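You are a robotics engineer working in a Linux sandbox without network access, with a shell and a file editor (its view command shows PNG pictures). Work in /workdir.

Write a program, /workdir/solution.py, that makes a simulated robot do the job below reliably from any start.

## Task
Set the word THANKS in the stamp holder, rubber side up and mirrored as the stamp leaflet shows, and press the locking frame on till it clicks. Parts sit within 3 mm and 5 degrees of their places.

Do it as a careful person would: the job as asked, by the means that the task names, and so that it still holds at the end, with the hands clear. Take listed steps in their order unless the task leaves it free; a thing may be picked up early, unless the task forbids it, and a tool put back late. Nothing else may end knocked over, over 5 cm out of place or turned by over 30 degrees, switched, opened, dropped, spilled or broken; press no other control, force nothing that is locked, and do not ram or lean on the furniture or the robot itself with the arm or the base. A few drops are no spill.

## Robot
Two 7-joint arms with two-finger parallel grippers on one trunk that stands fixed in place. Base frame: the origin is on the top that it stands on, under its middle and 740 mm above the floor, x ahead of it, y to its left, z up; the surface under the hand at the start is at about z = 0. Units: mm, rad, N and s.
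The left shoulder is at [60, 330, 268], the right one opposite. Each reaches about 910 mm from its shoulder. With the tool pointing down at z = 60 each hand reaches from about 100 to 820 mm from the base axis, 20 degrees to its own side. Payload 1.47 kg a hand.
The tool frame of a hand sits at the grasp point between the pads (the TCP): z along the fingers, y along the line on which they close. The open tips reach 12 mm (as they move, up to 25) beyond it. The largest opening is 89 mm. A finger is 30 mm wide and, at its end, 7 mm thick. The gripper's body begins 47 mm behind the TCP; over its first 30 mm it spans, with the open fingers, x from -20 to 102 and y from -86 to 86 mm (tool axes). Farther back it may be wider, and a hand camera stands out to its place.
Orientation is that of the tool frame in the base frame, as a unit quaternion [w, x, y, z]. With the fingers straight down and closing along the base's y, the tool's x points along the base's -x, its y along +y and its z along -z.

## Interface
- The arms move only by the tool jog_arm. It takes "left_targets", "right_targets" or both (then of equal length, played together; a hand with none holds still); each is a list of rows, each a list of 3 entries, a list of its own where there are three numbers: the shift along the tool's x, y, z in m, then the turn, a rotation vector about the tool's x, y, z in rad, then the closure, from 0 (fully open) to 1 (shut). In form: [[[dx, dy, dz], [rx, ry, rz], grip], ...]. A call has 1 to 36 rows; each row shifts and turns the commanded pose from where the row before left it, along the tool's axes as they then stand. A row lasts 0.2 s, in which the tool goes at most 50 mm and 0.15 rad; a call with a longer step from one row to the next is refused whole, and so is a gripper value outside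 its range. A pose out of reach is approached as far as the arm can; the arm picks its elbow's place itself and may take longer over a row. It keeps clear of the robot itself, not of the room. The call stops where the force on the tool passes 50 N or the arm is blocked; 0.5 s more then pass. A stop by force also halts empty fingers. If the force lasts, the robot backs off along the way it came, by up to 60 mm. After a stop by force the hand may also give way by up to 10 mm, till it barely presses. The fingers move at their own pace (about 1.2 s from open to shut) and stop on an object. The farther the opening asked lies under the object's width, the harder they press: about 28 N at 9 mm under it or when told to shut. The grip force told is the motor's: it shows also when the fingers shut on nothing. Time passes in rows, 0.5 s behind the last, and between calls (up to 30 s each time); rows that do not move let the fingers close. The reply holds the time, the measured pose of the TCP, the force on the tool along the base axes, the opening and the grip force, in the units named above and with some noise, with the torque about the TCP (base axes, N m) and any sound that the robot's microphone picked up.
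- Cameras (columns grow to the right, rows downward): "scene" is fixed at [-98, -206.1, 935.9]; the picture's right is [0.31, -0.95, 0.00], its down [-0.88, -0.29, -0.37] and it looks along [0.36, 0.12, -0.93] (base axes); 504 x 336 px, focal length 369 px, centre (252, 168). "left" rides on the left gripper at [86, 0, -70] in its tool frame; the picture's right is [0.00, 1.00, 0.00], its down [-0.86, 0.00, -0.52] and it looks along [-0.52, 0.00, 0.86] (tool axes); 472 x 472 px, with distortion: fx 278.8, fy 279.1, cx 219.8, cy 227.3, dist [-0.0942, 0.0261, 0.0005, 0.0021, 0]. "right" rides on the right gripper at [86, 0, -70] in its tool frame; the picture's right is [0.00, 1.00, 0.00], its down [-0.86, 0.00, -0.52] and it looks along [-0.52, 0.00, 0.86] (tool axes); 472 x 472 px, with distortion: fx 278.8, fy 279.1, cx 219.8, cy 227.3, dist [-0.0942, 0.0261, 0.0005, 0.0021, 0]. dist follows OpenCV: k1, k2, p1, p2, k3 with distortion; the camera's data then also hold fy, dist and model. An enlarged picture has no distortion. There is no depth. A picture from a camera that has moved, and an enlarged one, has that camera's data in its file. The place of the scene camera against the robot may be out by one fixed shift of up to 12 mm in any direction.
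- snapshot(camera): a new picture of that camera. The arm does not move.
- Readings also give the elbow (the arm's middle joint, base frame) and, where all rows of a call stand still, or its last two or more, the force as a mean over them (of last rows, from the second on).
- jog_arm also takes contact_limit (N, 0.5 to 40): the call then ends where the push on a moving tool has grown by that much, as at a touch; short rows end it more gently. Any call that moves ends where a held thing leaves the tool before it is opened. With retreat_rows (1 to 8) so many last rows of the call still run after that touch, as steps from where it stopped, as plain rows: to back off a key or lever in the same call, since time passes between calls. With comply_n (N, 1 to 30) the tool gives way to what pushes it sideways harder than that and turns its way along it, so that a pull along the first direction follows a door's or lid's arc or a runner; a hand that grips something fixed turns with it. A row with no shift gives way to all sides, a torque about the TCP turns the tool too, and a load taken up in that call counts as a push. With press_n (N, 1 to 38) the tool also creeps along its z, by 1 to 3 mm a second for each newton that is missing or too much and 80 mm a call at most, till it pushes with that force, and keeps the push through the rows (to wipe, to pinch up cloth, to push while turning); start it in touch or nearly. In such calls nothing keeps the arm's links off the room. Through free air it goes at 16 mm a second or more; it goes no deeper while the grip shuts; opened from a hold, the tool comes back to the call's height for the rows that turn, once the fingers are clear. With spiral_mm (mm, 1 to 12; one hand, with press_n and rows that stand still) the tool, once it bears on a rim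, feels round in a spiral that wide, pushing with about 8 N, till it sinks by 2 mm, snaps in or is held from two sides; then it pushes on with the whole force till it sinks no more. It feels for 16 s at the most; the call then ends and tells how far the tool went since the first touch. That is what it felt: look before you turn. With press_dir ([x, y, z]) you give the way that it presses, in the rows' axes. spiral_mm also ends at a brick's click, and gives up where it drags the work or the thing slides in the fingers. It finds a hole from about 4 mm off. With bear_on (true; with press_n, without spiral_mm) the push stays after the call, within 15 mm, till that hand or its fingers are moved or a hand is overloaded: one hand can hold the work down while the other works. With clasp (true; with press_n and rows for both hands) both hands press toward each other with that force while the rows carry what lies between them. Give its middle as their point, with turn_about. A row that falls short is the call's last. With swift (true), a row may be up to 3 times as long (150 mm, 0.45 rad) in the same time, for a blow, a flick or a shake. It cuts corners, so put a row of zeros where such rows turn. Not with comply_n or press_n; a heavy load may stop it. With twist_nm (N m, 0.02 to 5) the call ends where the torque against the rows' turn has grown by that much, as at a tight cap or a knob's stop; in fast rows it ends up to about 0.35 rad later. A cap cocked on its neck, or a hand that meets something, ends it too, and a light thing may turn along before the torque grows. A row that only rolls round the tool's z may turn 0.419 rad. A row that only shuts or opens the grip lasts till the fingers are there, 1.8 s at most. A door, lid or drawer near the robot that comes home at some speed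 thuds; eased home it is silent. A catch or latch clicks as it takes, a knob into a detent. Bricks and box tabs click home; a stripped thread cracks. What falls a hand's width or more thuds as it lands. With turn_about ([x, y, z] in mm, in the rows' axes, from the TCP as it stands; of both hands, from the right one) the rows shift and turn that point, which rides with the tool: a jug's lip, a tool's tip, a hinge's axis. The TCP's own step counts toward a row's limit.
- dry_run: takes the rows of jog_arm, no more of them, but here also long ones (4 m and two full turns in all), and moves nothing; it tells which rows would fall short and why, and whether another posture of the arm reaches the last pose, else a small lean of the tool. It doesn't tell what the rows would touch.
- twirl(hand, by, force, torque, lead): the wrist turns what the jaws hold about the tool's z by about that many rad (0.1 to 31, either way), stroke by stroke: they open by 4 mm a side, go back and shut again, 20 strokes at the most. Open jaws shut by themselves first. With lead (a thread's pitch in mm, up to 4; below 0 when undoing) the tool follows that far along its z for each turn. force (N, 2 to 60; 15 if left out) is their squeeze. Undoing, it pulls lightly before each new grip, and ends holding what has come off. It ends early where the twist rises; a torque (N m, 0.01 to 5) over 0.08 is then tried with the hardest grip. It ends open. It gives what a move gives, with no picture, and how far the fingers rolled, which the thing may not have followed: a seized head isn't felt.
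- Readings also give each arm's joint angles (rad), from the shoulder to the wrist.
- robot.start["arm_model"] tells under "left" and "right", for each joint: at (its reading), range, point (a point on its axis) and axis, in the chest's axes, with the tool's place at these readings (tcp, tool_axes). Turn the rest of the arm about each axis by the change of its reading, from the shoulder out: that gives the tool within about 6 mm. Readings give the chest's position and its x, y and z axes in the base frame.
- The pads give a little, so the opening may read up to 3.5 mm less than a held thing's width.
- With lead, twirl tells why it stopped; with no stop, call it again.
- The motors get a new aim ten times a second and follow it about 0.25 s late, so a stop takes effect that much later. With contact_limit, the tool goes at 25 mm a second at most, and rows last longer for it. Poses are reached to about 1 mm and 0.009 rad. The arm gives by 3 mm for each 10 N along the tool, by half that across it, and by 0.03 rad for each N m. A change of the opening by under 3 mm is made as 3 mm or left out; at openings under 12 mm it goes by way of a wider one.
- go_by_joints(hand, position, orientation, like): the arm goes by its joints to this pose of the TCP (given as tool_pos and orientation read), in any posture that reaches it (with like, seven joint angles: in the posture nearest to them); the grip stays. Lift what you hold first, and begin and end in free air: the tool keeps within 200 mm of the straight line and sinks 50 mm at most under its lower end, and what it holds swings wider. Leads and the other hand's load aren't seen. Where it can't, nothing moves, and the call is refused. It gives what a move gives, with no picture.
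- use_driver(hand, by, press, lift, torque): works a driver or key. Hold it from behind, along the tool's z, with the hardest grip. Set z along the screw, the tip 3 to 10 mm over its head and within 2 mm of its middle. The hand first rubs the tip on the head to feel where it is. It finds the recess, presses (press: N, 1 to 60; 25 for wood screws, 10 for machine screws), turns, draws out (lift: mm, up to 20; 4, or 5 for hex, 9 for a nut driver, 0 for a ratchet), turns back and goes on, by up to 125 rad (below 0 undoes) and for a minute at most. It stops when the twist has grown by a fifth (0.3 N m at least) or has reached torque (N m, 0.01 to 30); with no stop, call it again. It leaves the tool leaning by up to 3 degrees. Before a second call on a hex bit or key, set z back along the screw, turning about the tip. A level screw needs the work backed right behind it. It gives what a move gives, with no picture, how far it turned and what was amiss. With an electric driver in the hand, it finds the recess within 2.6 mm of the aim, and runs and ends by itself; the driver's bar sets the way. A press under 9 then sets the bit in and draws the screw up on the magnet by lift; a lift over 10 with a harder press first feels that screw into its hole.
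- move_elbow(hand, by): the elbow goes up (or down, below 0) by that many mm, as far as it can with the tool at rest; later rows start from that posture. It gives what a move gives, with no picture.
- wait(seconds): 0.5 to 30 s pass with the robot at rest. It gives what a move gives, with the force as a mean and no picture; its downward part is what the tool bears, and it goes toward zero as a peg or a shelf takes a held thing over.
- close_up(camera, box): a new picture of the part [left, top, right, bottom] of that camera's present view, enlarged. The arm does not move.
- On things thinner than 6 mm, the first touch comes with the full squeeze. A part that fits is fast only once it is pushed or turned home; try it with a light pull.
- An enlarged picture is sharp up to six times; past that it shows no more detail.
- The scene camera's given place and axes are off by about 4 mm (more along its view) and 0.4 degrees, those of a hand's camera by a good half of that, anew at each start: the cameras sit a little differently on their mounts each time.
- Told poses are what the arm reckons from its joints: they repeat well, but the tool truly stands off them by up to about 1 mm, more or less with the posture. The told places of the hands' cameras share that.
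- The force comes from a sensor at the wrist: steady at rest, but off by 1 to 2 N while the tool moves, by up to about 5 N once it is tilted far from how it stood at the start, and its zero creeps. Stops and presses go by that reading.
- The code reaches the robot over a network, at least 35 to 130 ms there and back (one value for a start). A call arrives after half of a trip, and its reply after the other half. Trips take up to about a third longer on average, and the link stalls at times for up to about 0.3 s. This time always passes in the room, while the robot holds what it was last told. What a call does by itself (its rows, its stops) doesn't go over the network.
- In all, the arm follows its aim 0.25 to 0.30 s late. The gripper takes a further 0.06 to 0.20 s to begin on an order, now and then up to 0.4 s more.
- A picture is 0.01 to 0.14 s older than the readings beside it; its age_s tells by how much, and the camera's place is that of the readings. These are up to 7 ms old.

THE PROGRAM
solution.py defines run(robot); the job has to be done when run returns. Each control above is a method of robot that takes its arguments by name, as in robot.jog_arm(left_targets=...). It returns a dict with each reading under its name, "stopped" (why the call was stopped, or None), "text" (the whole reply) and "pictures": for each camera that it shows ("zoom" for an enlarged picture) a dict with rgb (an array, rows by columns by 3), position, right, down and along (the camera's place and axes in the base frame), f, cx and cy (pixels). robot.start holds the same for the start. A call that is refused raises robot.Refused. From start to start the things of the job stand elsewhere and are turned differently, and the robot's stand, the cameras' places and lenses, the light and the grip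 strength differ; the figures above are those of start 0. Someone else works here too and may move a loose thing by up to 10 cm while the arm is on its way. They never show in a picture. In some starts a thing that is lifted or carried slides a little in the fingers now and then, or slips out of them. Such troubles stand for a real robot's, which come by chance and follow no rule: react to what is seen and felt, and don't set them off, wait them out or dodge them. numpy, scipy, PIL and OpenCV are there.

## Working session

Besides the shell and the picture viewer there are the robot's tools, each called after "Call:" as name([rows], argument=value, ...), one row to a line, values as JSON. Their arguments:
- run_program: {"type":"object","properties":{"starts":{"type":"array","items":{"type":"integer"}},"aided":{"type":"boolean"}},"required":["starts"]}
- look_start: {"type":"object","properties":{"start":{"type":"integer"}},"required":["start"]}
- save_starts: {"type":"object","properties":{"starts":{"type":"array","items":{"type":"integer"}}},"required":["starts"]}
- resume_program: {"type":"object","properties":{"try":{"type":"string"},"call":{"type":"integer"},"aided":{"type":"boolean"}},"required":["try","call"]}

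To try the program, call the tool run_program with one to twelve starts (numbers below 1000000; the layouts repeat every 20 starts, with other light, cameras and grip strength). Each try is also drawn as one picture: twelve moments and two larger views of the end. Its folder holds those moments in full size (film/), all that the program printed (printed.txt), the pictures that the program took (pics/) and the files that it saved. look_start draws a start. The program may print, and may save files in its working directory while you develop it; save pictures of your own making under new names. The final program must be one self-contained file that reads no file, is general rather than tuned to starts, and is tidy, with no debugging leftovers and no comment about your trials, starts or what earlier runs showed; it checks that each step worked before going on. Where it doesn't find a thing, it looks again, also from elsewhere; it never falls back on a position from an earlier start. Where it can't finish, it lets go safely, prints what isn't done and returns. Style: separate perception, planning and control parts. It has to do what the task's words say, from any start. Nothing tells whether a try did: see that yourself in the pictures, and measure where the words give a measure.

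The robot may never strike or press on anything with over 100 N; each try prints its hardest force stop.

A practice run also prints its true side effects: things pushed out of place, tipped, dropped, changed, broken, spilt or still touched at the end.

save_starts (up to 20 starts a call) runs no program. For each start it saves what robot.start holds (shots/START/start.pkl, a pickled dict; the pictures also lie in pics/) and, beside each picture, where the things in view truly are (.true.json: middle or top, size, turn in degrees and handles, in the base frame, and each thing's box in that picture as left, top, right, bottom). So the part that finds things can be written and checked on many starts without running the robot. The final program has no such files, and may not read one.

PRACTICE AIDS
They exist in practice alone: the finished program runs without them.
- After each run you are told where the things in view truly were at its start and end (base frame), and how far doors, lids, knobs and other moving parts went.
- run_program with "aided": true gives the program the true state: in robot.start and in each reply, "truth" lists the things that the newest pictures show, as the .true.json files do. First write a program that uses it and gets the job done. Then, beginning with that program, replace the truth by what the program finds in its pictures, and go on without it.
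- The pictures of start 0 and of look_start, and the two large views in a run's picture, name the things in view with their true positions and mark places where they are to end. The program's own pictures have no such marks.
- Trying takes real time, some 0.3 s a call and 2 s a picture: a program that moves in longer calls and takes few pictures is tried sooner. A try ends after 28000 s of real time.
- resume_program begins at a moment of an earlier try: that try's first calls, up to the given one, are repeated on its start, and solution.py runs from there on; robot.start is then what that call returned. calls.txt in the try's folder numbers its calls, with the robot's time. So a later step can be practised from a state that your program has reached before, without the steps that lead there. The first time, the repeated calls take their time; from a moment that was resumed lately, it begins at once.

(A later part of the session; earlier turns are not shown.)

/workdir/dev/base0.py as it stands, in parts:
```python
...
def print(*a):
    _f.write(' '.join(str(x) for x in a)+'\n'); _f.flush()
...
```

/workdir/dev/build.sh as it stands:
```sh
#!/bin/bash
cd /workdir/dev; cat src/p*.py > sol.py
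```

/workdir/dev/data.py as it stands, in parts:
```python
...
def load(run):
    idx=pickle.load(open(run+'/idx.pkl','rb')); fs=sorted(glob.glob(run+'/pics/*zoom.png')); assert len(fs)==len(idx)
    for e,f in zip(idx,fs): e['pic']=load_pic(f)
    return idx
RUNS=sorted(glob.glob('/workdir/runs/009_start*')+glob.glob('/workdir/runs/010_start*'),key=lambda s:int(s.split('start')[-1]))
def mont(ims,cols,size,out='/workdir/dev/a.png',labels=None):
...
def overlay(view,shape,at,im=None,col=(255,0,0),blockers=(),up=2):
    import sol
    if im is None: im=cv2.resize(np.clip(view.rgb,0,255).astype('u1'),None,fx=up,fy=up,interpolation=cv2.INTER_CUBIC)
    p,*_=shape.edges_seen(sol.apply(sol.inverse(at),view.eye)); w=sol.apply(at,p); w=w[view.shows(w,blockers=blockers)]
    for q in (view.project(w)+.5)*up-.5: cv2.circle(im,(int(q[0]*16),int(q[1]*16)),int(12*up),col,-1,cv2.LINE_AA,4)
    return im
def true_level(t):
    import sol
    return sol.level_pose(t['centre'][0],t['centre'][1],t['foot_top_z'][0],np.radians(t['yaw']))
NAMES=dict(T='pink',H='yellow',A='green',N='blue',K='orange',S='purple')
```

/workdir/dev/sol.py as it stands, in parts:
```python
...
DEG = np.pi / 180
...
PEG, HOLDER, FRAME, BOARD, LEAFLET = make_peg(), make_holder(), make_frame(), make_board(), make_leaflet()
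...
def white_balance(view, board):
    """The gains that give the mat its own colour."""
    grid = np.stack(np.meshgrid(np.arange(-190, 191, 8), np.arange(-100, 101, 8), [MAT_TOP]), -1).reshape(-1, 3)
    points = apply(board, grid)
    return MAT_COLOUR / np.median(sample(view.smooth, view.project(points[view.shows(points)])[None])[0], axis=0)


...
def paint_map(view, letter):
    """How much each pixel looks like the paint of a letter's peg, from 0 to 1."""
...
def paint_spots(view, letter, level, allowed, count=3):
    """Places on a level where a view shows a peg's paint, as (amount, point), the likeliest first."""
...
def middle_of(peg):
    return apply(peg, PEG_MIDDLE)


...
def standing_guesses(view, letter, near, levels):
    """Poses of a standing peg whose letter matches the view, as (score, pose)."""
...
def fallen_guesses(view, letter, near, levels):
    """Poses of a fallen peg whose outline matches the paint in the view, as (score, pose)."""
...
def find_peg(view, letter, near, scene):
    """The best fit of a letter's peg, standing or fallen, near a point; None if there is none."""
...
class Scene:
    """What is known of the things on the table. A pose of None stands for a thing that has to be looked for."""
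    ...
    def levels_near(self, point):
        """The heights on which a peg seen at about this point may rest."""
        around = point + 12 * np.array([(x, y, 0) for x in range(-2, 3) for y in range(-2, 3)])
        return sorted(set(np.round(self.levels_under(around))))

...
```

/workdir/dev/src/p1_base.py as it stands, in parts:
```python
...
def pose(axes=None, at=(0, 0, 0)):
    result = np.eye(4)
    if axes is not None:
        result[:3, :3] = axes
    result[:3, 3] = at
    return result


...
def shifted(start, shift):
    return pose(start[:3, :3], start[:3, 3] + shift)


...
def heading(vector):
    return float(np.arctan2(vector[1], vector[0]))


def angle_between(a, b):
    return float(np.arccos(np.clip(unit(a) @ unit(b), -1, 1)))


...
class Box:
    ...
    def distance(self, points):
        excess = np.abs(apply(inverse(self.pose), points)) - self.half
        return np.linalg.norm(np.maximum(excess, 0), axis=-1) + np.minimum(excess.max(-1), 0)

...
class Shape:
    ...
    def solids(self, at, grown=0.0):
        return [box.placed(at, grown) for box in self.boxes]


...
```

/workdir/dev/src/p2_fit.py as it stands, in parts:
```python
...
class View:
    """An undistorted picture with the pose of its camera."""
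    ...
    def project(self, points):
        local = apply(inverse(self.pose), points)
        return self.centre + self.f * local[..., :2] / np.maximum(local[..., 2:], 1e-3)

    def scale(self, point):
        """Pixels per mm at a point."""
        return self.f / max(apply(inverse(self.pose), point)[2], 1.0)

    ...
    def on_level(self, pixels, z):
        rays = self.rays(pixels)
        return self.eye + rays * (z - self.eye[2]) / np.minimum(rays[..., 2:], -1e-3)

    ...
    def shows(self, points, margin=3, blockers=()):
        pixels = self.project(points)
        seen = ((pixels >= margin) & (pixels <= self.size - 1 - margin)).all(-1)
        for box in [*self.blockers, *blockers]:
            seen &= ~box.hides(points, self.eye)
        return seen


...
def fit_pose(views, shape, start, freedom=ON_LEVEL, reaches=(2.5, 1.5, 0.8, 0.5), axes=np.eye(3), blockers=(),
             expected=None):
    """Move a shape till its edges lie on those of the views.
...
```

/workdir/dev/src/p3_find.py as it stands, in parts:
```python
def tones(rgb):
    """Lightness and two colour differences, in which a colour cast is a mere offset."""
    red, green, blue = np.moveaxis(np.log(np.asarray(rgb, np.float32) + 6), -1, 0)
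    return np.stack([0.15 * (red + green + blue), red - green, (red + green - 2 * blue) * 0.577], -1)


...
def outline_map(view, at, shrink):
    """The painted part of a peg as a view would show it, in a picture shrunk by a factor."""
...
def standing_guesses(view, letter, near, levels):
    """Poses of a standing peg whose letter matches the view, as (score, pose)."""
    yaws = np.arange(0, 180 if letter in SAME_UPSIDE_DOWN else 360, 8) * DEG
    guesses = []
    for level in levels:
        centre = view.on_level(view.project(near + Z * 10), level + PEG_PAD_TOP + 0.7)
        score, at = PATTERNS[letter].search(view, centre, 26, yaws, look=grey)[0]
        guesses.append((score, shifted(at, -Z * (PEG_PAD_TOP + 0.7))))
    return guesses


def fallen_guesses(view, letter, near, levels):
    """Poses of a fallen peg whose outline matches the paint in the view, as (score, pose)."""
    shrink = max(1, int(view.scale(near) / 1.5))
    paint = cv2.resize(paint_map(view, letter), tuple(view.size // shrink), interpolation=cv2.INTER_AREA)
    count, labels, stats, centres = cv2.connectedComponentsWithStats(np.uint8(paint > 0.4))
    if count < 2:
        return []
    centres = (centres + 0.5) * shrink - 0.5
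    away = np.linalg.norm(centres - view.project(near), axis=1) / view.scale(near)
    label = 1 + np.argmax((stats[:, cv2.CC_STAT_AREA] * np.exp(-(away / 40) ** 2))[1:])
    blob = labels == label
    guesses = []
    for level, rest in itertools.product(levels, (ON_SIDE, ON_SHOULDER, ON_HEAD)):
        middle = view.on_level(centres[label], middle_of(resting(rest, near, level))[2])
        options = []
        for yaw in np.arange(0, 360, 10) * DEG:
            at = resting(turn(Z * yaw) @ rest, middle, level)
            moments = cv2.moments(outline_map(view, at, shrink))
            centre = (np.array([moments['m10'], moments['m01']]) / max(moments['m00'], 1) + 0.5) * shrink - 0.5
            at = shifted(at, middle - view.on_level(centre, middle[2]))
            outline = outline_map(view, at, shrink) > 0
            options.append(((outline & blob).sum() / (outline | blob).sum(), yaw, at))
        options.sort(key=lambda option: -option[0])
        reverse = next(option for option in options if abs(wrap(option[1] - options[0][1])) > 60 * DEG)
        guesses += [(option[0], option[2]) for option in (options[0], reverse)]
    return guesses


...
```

```bash
cd /workdir/dev; cat > t_peg.py <<'E'
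import sys,time; sys.path.insert(0,'/workdir/dev')
from data import *; from sol import *
np.set_printoptions(precision=1,suppress=True,linewidth=200)
FIX=pickle.load(open('fix.pkl','rb'))
ims=[];lab=[]
for r in RUNS:
    idx=load(r); T=idx[5]['truth']; sc=Scene(); bal={}
    sc.board=true_level(T['stamp project board']); sc.leaflet=true_level(T['stamp leaflet'])@pose(at=(0,-96.5,0)); sc.holder=true_level(T['stamp holder']); sc.frame=true_level(T['locking frame'])
    for h in ('left','right'):
        e=[e for e in idx if e['tag']=='full' and e['hand']==h][0]; bal[h]=white_balance(View(e['pic'],FIX[(r,h)]),sc.board)
        v=View(e['pic'],FIX[(r,h)],bal[h],LEAFLET.solids(sc.leaflet)); o=[]
        for L,n in NAMES.items():
            c=np.array(T[n+' letter peg']['centre'])
            sp=paint_spots(v,L,25,lambda p:(np.abs(p[:,1])<450)&(p[:,0]<520)&(p[:,0]>20))
            good=[a for a,p in sp if np.linalg.norm((p-c)[:2])<20]; bad=[a for a,p in sp if np.linalg.norm((p-c)[:2])>=20]
            o.append('%s %.2f/%.2f'%(L,max(good+[0]),max(bad+[0])))
        print(r[-1],h[0],' '.join(o),end=' | ')
        for e in idx:
            if e['hand']==h and e['tag'].startswith('far') and 'peg' in e['tag']:
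                t=e['truth'][e['tag'][4:]]; L=[k for k,n in NAMES.items() if t['name'].startswith(n)][0]
                v=View(e['pic'],FIX[(r,h)],bal[h]); c=np.array(t['centre'])
                if not v.shows(c[None],40)[0]: continue
                f=find_peg(v,L,np.r_[c[:2]+[3,-3],25],sc)
                if f is None: print(L,'NONE',end=' '); ims.append(np.clip(v.rgb,0,255).astype('u1')); lab.append(r[-1]+h[0]+L+'none'); continue
                d=np.linalg.norm(middle_of(f.pose)-c); tilt=angle_between(f.pose[:3,2],Z)/DEG; per=180 if L in 'HNS' else 360
                dy=(heading(f.pose[:3,0])/DEG-t['yaw']+per/2)%per-per/2 if not t['tilt'] else 0
                bad=d>4.5 or abs(tilt-t['tilt'])>3 or abs(dy)>3
                print('%s%.2f%s'%(L,f.support,'!(%.0f,%.0f,%.0f)'%(d,tilt,dy) if bad else ''),end=' ')
                if bad or (t['tilt'] and h=='right'): ims.append(overlay(v,PEG,f.pose)); lab.append(r[-1]+h[0]+L)
        print()
mont(ims,6,260,labels=lab)
E
time python3 t_peg.py
```

```text
0 l T 0.76/0.00 H 0.39/0.00 A 0.54/0.00 N 0.48/0.00 K 0.00/0.44 S 0.20/0.00 | T0.85 H0.80 A0.76 N0.88 K0.93 S0.93 
0 r T 0.26/0.00 H 0.13/0.00 A 0.02/0.00 N 0.43/0.00 K 0.52/0.16 S 0.60/0.00 | T0.93 H0.96 A0.88 N0.84 K0.79 S0.69 
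1 l T 0.34/0.00 H 0.41/0.00 A 0.00/0.00 N 0.00/0.00 K 0.11/0.15 S 0.46/0.00 | T0.90 H0.69 A0.98 N0.85 K0.88 S0.74 
1 r T 0.49/0.00 H 0.23/0.00 A 0.42/0.00 N 0.51/0.00 K 0.67/0.12 S 0.05/0.00 | T0.77 H0.87 A0.74 N0.81 S0.83 
2 l T 0.00/0.00 H 0.41/0.03 A 0.78/0.00 N 0.47/0.07 K 0.73/0.12 S 0.59/0.00 | T0.92 H0.83 A0.86 N0.86 K0.95 S0.85 
2 r T 0.51/0.00 H 0.15/0.00 A 0.70/0.00 N 0.47/0.00 K 0.35/0.00 S 0.00/0.00 | T0.73 H0.86 A0.91 N0.80 K NONE S0.88 
3 l T 0.77/0.00 H 0.50/0.00 A 0.65/0.00 N 0.28/0.00 K 0.40/0.23 S 0.48/0.00 | T0.97 H0.83 A0.70 N0.86 K0.79 S0.91 
3 r T 0.79/0.00 H 0.13/0.00 A 0.05/0.00 N 0.49/0.00 K 0.00/0.04 S 0.02/0.00 | T NONE H0.84 A0.76 N0.79 K0.87 S0.92 
4 l T 0.04/0.00 H 0.62/0.07 A 0.71/0.00 N 0.22/0.00 K 0.00/0.05 S 0.51/0.00 | T0.87 A0.69 N0.90 K0.79 S0.82 
4 r T 0.42/0.00 H 0.25/0.00 A 0.06/0.00 N 0.62/0.00 K 0.40/0.00 S 0.12/0.00 | T0.81 H0.91 A0.93 N0.74 K0.69 S0.96 
5 l T 0.60/0.00 H 0.61/0.00 A 0.14/0.00 N 0.49/0.00 K 0.00/0.14 S 0.63/0.00 | T0.76 H0.70 A0.85 N0.92 K0.93 S0.68 
5 r T 0.22/0.00 H 0.16/0.00 A 0.35/0.00 N 0.28/0.00 K 0.30/0.00 S 0.00/0.00 | T0.89 H0.92 A0.73 N0.92 K0.81 S0.87 
6 l T 0.65/0.00 H 0.60/0.00 A 0.68/0.00 N 0.50/0.00 K 0.00/0.36 S 0.23/0.00 | T0.87 H0.76 A0.74 N0.80 K0.87 S0.90 
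6 r T 0.15/0.00 H 0.13/0.00 A 0.00/0.00 N 0.36/0.00 K 0.62/0.14 S 0.41/0.00 | T0.87 H0.83 A0.88 N0.86 K0.82 S0.79 
7 l T 0.03/0.00 H 0.58/0.00 A 0.79/0.00 N 0.37/0.00 K 0.78/0.09 S 0.65/0.00 | T0.90 H0.84 A NONE N0.93 K0.79 S0.82 
7 r T 0.65/0.00 H 0.11/0.00 A 0.67/0.00 N 0.74/0.00 K 0.91/0.02 S 0.05/0.00 | T0.78 H0.93 A NONE N0.83 K0.95 S0.93 
8 l T 0.12/0.00 H 0.00/0.00 A 0.06/0.00 N 0.76/0.00 K 0.89/0.15 S 0.38/0.00 | T0.85 A0.96 N0.85 K0.88 S0.84 
8 r T 0.59/0.00 H 0.35/0.00 A 0.42/0.00 N 0.71/0.00 K 0.78/0.00 S 0.19/0.00 | T0.71 H0.80 A0.77 N0.81 K0.97 S0.84 
9 l T 0.62/0.00 H 0.54/0.00 A 0.10/0.00 N 0.91/0.00 K 0.00/0.27 S 0.43/0.00 | T0.81 H0.78 A0.92 N0.93 K0.86 S0.86 
9 r T 0.38/0.00 H 0.00/0.00 A 0.66/0.00 N 0.80/0.00 K 0.54/0.03 S 0.36/0.00 | T0.82 H0.88 A0.73 N0.95 K0.78 S0.76 
real	0m20.858s
user	0m20.689s
sys	0m0.353s
```

View /workdir/dev/a.png

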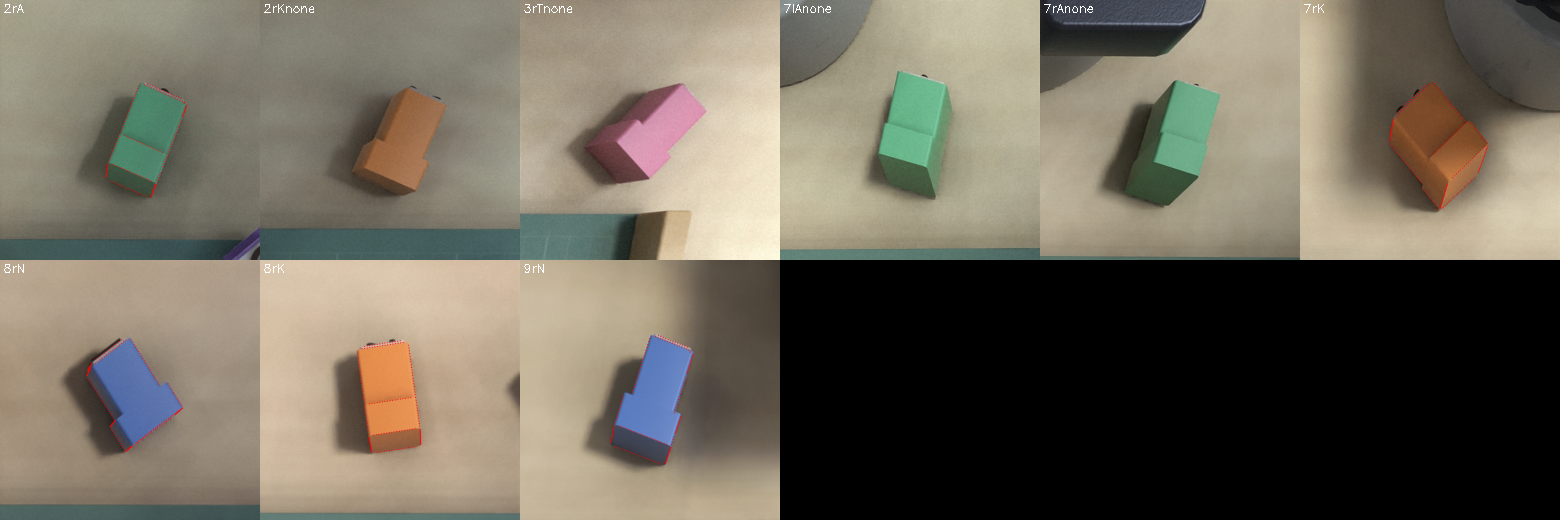

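```bash
cd /workdir/dev; cat > t3.py <<'E'
import sys,time; sys.path.insert(0,'/workdir/dev')
from data import *; from sol import *
np.set_printoptions(precision=1,suppress=True,linewidth=200)
FIX=pickle.load(open('fix.pkl','rb'))
st=[];fa=[]
for r in RUNS:
    idx=load(r); T=idx[5]['truth']; sc=Scene(); bal={}
    sc.board=true_level(T['stamp project board']); sc.leaflet=true_level(T['stamp leaflet'])@pose(at=(0,-96.5,0)); sc.holder=true_level(T['stamp holder']); sc.frame=true_level(T['locking frame'])
    for h in ('left','right'):
        e=[e for e in idx if e['tag']=='full' and e['hand']==h][0]; bal[h]=white_balance(View(e['pic'],FIX[(r,h)]),sc.board)
        vs=[View(e['pic'],FIX[(r,h)],bal[h],LEAFLET.solids(sc.leaflet)) for e in idx if e['tag']=='tile' and e['hand']==h]; o=[]
        for L,n in NAMES.items():
            c=np.array(T[n+' letter peg']['centre'])
            sp=sum([paint_spots(v,L,25,lambda p:(np.abs(p[:,1])<450)&(p[:,0]<520)&(p[:,0]>20)&(HOLDER.solids(sc.holder)[0].distance(p)>5)) for v in vs],[])
            good=[a for a,p in sp if np.linalg.norm((p-c)[:2])<20]; bad=[a for a,p in sp if np.linalg.norm((p-c)[:2])>=20]
            if max(good+[0])<max(bad+[0.05]): o.append('%s %.2f/%.2f'%(L,max(good+[0]),max(bad+[0])))
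        print(r[-1],h[0],' '.join(o),end=' | ')
        for e in idx:
            if e['hand']==h and e['tag'].startswith('far') and 'peg' in e['tag']:
                t=e['truth'][e['tag'][4:]]; L=[k for k,n in NAMES.items() if t['name'].startswith(n)][0]
                v=View(e['pic'],FIX[(r,h)],bal[h]); c=np.array(t['centre'])
                if not v.shows(c[None],40)[0]: continue
                s=max(g[0] for g in standing_guesses(v,L,np.r_[c[:2],25],[10]))
                (fa if t['tilt'] else st).append(round(s,2))
print(); print(sorted(st)[:10],sorted(fa))
E
python3 t3.py
```

```text
0 l  | 0 r  | 1 l A 0.02/0.00 | 1 r  | 2 l  | 2 r  | 3 l  | 3 r K 0.03/0.00 | 4 l  | 4 r  | 5 l  | 5 r  | 6 l  | 6 r  | 7 l  | 7 r  | 8 l H 0.00/0.00 | 8 r  | 9 l  | 9 r  | 
[0.75, 0.75, 0.77, 0.78, 0.81, 0.81, 0.81, 0.82, 0.83, 0.83] [0.19, 0.21, 0.24, 0.26, 0.26, 0.27, 0.27, 0.28, 0.29, 0.3, 0.33, 0.35, 0.36, 0.39, 0.43, 0.43]
```

```bash
cd /workdir/dev; cat > t4.py <<'E'
import sys,time; sys.path.insert(0,'/workdir/dev')
from data import *; from sol import *
np.set_printoptions(precision=1,suppress=True,linewidth=200)
FIX=pickle.load(open('fix.pkl','rb')); ims=[]
for ri,h,L in ((2,'right','K'),(3,'right','T'),(7,'left','A'),(7,'right','A')):
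    r=RUNS[ri]; idx=load(r); T=idx[5]['truth']; sc=Scene(); sc.board=true_level(T['stamp project board'])
    e=[e for e in idx if e['tag']=='full' and e['hand']==h][0]; bal=white_balance(View(e['pic'],FIX[(r,h)]),sc.board)
    e=[e for e in idx if e['hand']==h and e['tag']=='far %s letter peg'%NAMES[L]][0]; c=np.array(e['truth'][e['tag'][4:]]['centre'])
    v=View(e['pic'],FIX[(r,h)],bal); near=np.r_[c[:2]+[3,-3],25]
    g=fallen_guesses(v,L,near,sc.levels_near(near)); print([(round(s,2),round(fit_pose([v],PEG,a,reaches=(3,2,1.2,.6)).support,2)) for s,a in g])
    ims.append((paint_map(v,L)*255).astype('u1'))
mont(ims,4,300)
E
python3 t4.py
```

```text
[(np.float64(0.46), 0.15), (np.float64(0.42), 0.17), (np.float64(0.47), 0.18), (np.float64(0.42), 0.12), (np.float64(0.5), 0.07), (np.float64(0.5), 0.07)]
[(np.float64(0.74), 0.19), (np.float64(0.69), 0.14), (np.float64(0.74), 0.16), (np.float64(0.69), 0.12), (np.float64(0.67), 0.23), (np.float64(0.67), 0.23)]
[(np.float64(0.7), 0.18), (np.float64(0.63), 0.18), (np.float64(0.7), 0.23), (np.float64(0.62), 0.14), (np.float64(0.69), 0.16), (np.float64(0.69), 0.16)]
[(np.float64(0.61), 0.18), (np.float64(0.54), 0.11), (np.float64(0.59), 0.16), (np.float64(0.54), 0.05), (np.float64(0.55), 0.07), (np.float64(0.55), 0.07)]
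```

View /workdir/dev/a.png

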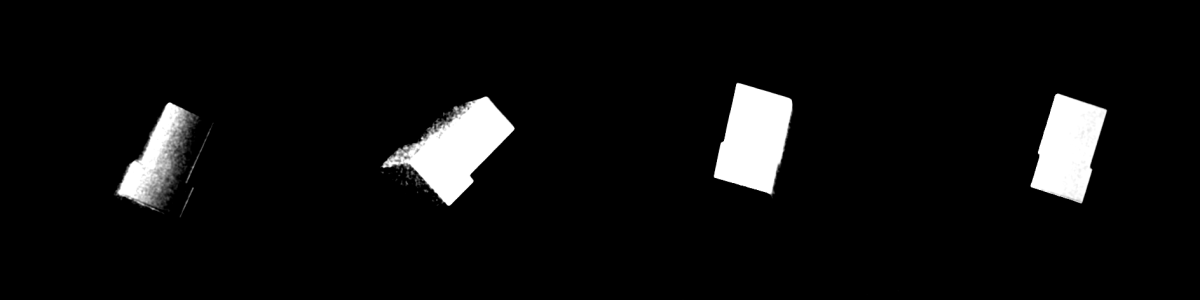

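```bash
cd /workdir/dev; python3 - <<'E'
p='src/p3_find.py'; s=open(p).read()
old=s[s.index('def fallen_guesses'):s.index("    guesses = []\n    for level, rest")]
new='''def paint_blob(view, letter, near, shrink):
    """The pixels of a peg near a point: those more like its paint than like anything around it."""
    def small(image):
        return cv2.resize(image, tuple(view.size // shrink), interpolation=cv2.INTER_AREA)

    paint, colour = small(paint_map(view, letter)), tones(small(view.smooth))[..., 1:]
    pixels = np.stack(np.meshgrid(*(np.arange(n) for n in view.size // shrink)), -1) * shrink
    offset = (pixels - view.project(near)) / view.scale(near)
    away, sector = np.linalg.norm(offset, axis=-1), np.round(np.arctan2(offset[..., 1], offset[..., 0]) * 1.5)
    seed, rim = (paint > 0.5) & (away < 28), (paint < 0.1) & (away > 28) & (away < 42)
    if seed.sum() < 20 or not rim.any():
        return None
    around = [np.median(colour[rim & (sector == k)], axis=0) for k in np.unique(sector[rim])]
    unlike_around = np.linalg.norm(colour[..., None, :] - around, axis=-1).min(-1)
    alike = np.linalg.norm(colour - np.median(colour[seed], axis=0), axis=-1) < 1.3 * unlike_around
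    labels = cv2.connectedComponents(cv2.morphologyEx(np.uint8(alike), cv2.MORPH_OPEN, np.ones((3, 3))))[1]
    votes = np.bincount(labels[seed], minlength=2)[1:]
    return labels == 1 + votes.argmax() if votes.any() else None


def fallen_guesses(view, letter, near, levels):
    """Poses of a fallen peg whose outline matches the paint in the view, as (score, pose)."""
    shrink = max(1, int(view.scale(near) / 1.5))
    blob = paint_blob(view, letter, near, shrink)
    if blob is None:
        return []

    def centre_of(mask):
        return (np.argwhere(mask).mean(0)[::-1] + 0.5) * shrink - 0.5 if mask.any() else view.centre

'''
s=s.replace(old,new)
s=s.replace("view.on_level(centres[label], middle_of","view.on_level(centre_of(blob), middle_of")
old=s[s.index("            moments = cv2.moments"):s.index("            outline = outline_map(view, at, shrink) > 0")]
s=s.replace(old,"            at = shifted(at, middle - view.on_level(centre_of(outline_map(view, at, shrink)), middle[2]))\n")
open(p,'w').write(s)
E
./build.sh; sed -i 's/ims.append((paint_map(v,L)\*255).astype(.u1.))/ims.append((paint_blob(v,L,near,2)*255).astype("u1"))/' t4.py; python3 t4.py
cat > t_hover.py <<'E'
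import sys,time; sys.path.insert(0,'/workdir/dev')
from data import *; from sol import *
np.set_printoptions(precision=1,suppress=True,linewidth=200)
FIX=pickle.load(open('fix.pkl','rb'))
ims=[];lab=[]
for r in RUNS:
    idx=load(r); T=idx[5]['truth']; sc=Scene(); bal={}
    sc.board=true_level(T['stamp project board']); sc.leaflet=true_level(T['stamp leaflet'])@pose(at=(0,-96.5,0)); sc.holder=true_level(T['stamp holder']); sc.frame=true_level(T['locking frame'])
    for h in ('left','right'):
        e=[e for e in idx if e['tag']=='full' and e['hand']==h][0]; bal[h]=white_balance(View(e['pic'],FIX[(r,h)]),sc.board)
        for e in idx:
            if e['hand']==h and 'peg' in e['tag']:
                t=e['truth'][e['tag'].split(' ',1)[1]]; L=[k for k,n in NAMES.items() if t['name'].startswith(n)][0]
                if e['tag'].startswith('far') and not t['tilt']: continue
                v=View(e['pic'],FIX[(r,h)],bal[h]); c=np.array(t['centre'])
                if not v.shows(c[None],40)[0]: continue
                f=find_peg(v,L,np.r_[c[:2]+[3,-3],25],sc)
                if f is None: print(L,'NONE',end=' '); ims.append(np.clip(v.rgb,0,255).astype('u1')); lab.append(r[-1]+h[0]+L+'none'); continue
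                d=np.linalg.norm(middle_of(f.pose)-c); tilt=angle_between(f.pose[:3,2],Z)/DEG; per=180 if L in 'HNS' else 360
                dy=(heading(f.pose[:3,0])/DEG-t['yaw']+per/2)%per-per/2 if not t['tilt'] else 0
                bad=d>4.5 or abs(tilt-t['tilt'])>3 or abs(dy)>3 or f.support<.6
                print('%s%s%.2f%s'%(e['tag'][0],L,f.support,'!(%.0f,%.0f,%.0f)'%(d,tilt,dy) if bad else ''),end=' ')
                if bad: ims.append(overlay(v,PEG,f.pose)); lab.append(r[-1]+h[0]+L)
    print()
mont(ims,6,260,labels=lab)
E
python3 t_hover.py
```

```text
[(np.float64(0.92), 0.83), (np.float64(0.75), 0.18), (np.float64(0.86), 0.33), (np.float64(0.83), 0.22), (np.float64(0.73), 0.25), (np.float64(0.73), 0.25)]
[(np.float64(0.94), 0.82), (np.float64(0.73), 0.2), (np.float64(0.88), 0.31), (np.float64(0.79), 0.13), (np.float64(0.75), 0.17), (np.float64(0.75), 0.17)]
[(np.float64(0.81), 0.26), (np.float64(0.79), 0.2), (np.float64(0.85), 0.28), (np.float64(0.79), 0.78), (np.float64(0.75), 0.25), (np.float64(0.75), 0.25)]
[(np.float64(0.73), 0.17), (np.float64(0.66), 0.06), (np.float64(0.75), 0.73), (np.float64(0.7), 0.15), (np.float64(0.66), 0.04), (np.float64(0.66), 0.04)]
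hN0.97 hK0.91 hS0.78 hH0.93 hA0.72 
hT0.85 hA0.77 hN0.84 hK0.85 hH0.90 hS0.84 
fA0.86 fK0.95 hT0.92 hN0.86 fA0.91 fK0.83 hH0.88 hA0.81 hK0.93 hS0.86 
fT0.97 hN0.91 fT0.82 hH0.85 hA0.57!(0,0,0) hS0.82 
hT0.88 hN0.92 hK0.87 hH0.76 hA0.73 hS0.81 
hA0.81 hT0.79 hH0.94 hN0.85 hS0.82 
hK0.97 hS0.92 hT0.90 hH0.87 hA0.84 hN0.84 
fA0.78 fK0.79 hA0.95 hN0.88 fA0.73 fK0.95 hH0.89 hK0.62 hS0.81 
fN0.85 fK0.88 hT0.94 hA0.82 fN0.81 fK0.96 hH0.82 hN0.85 hK0.83 hS0.88 
fN0.92 hA0.83 hK0.94 hS0.94 fN0.95 hT0.91 hH0.91 hN0.84 
```

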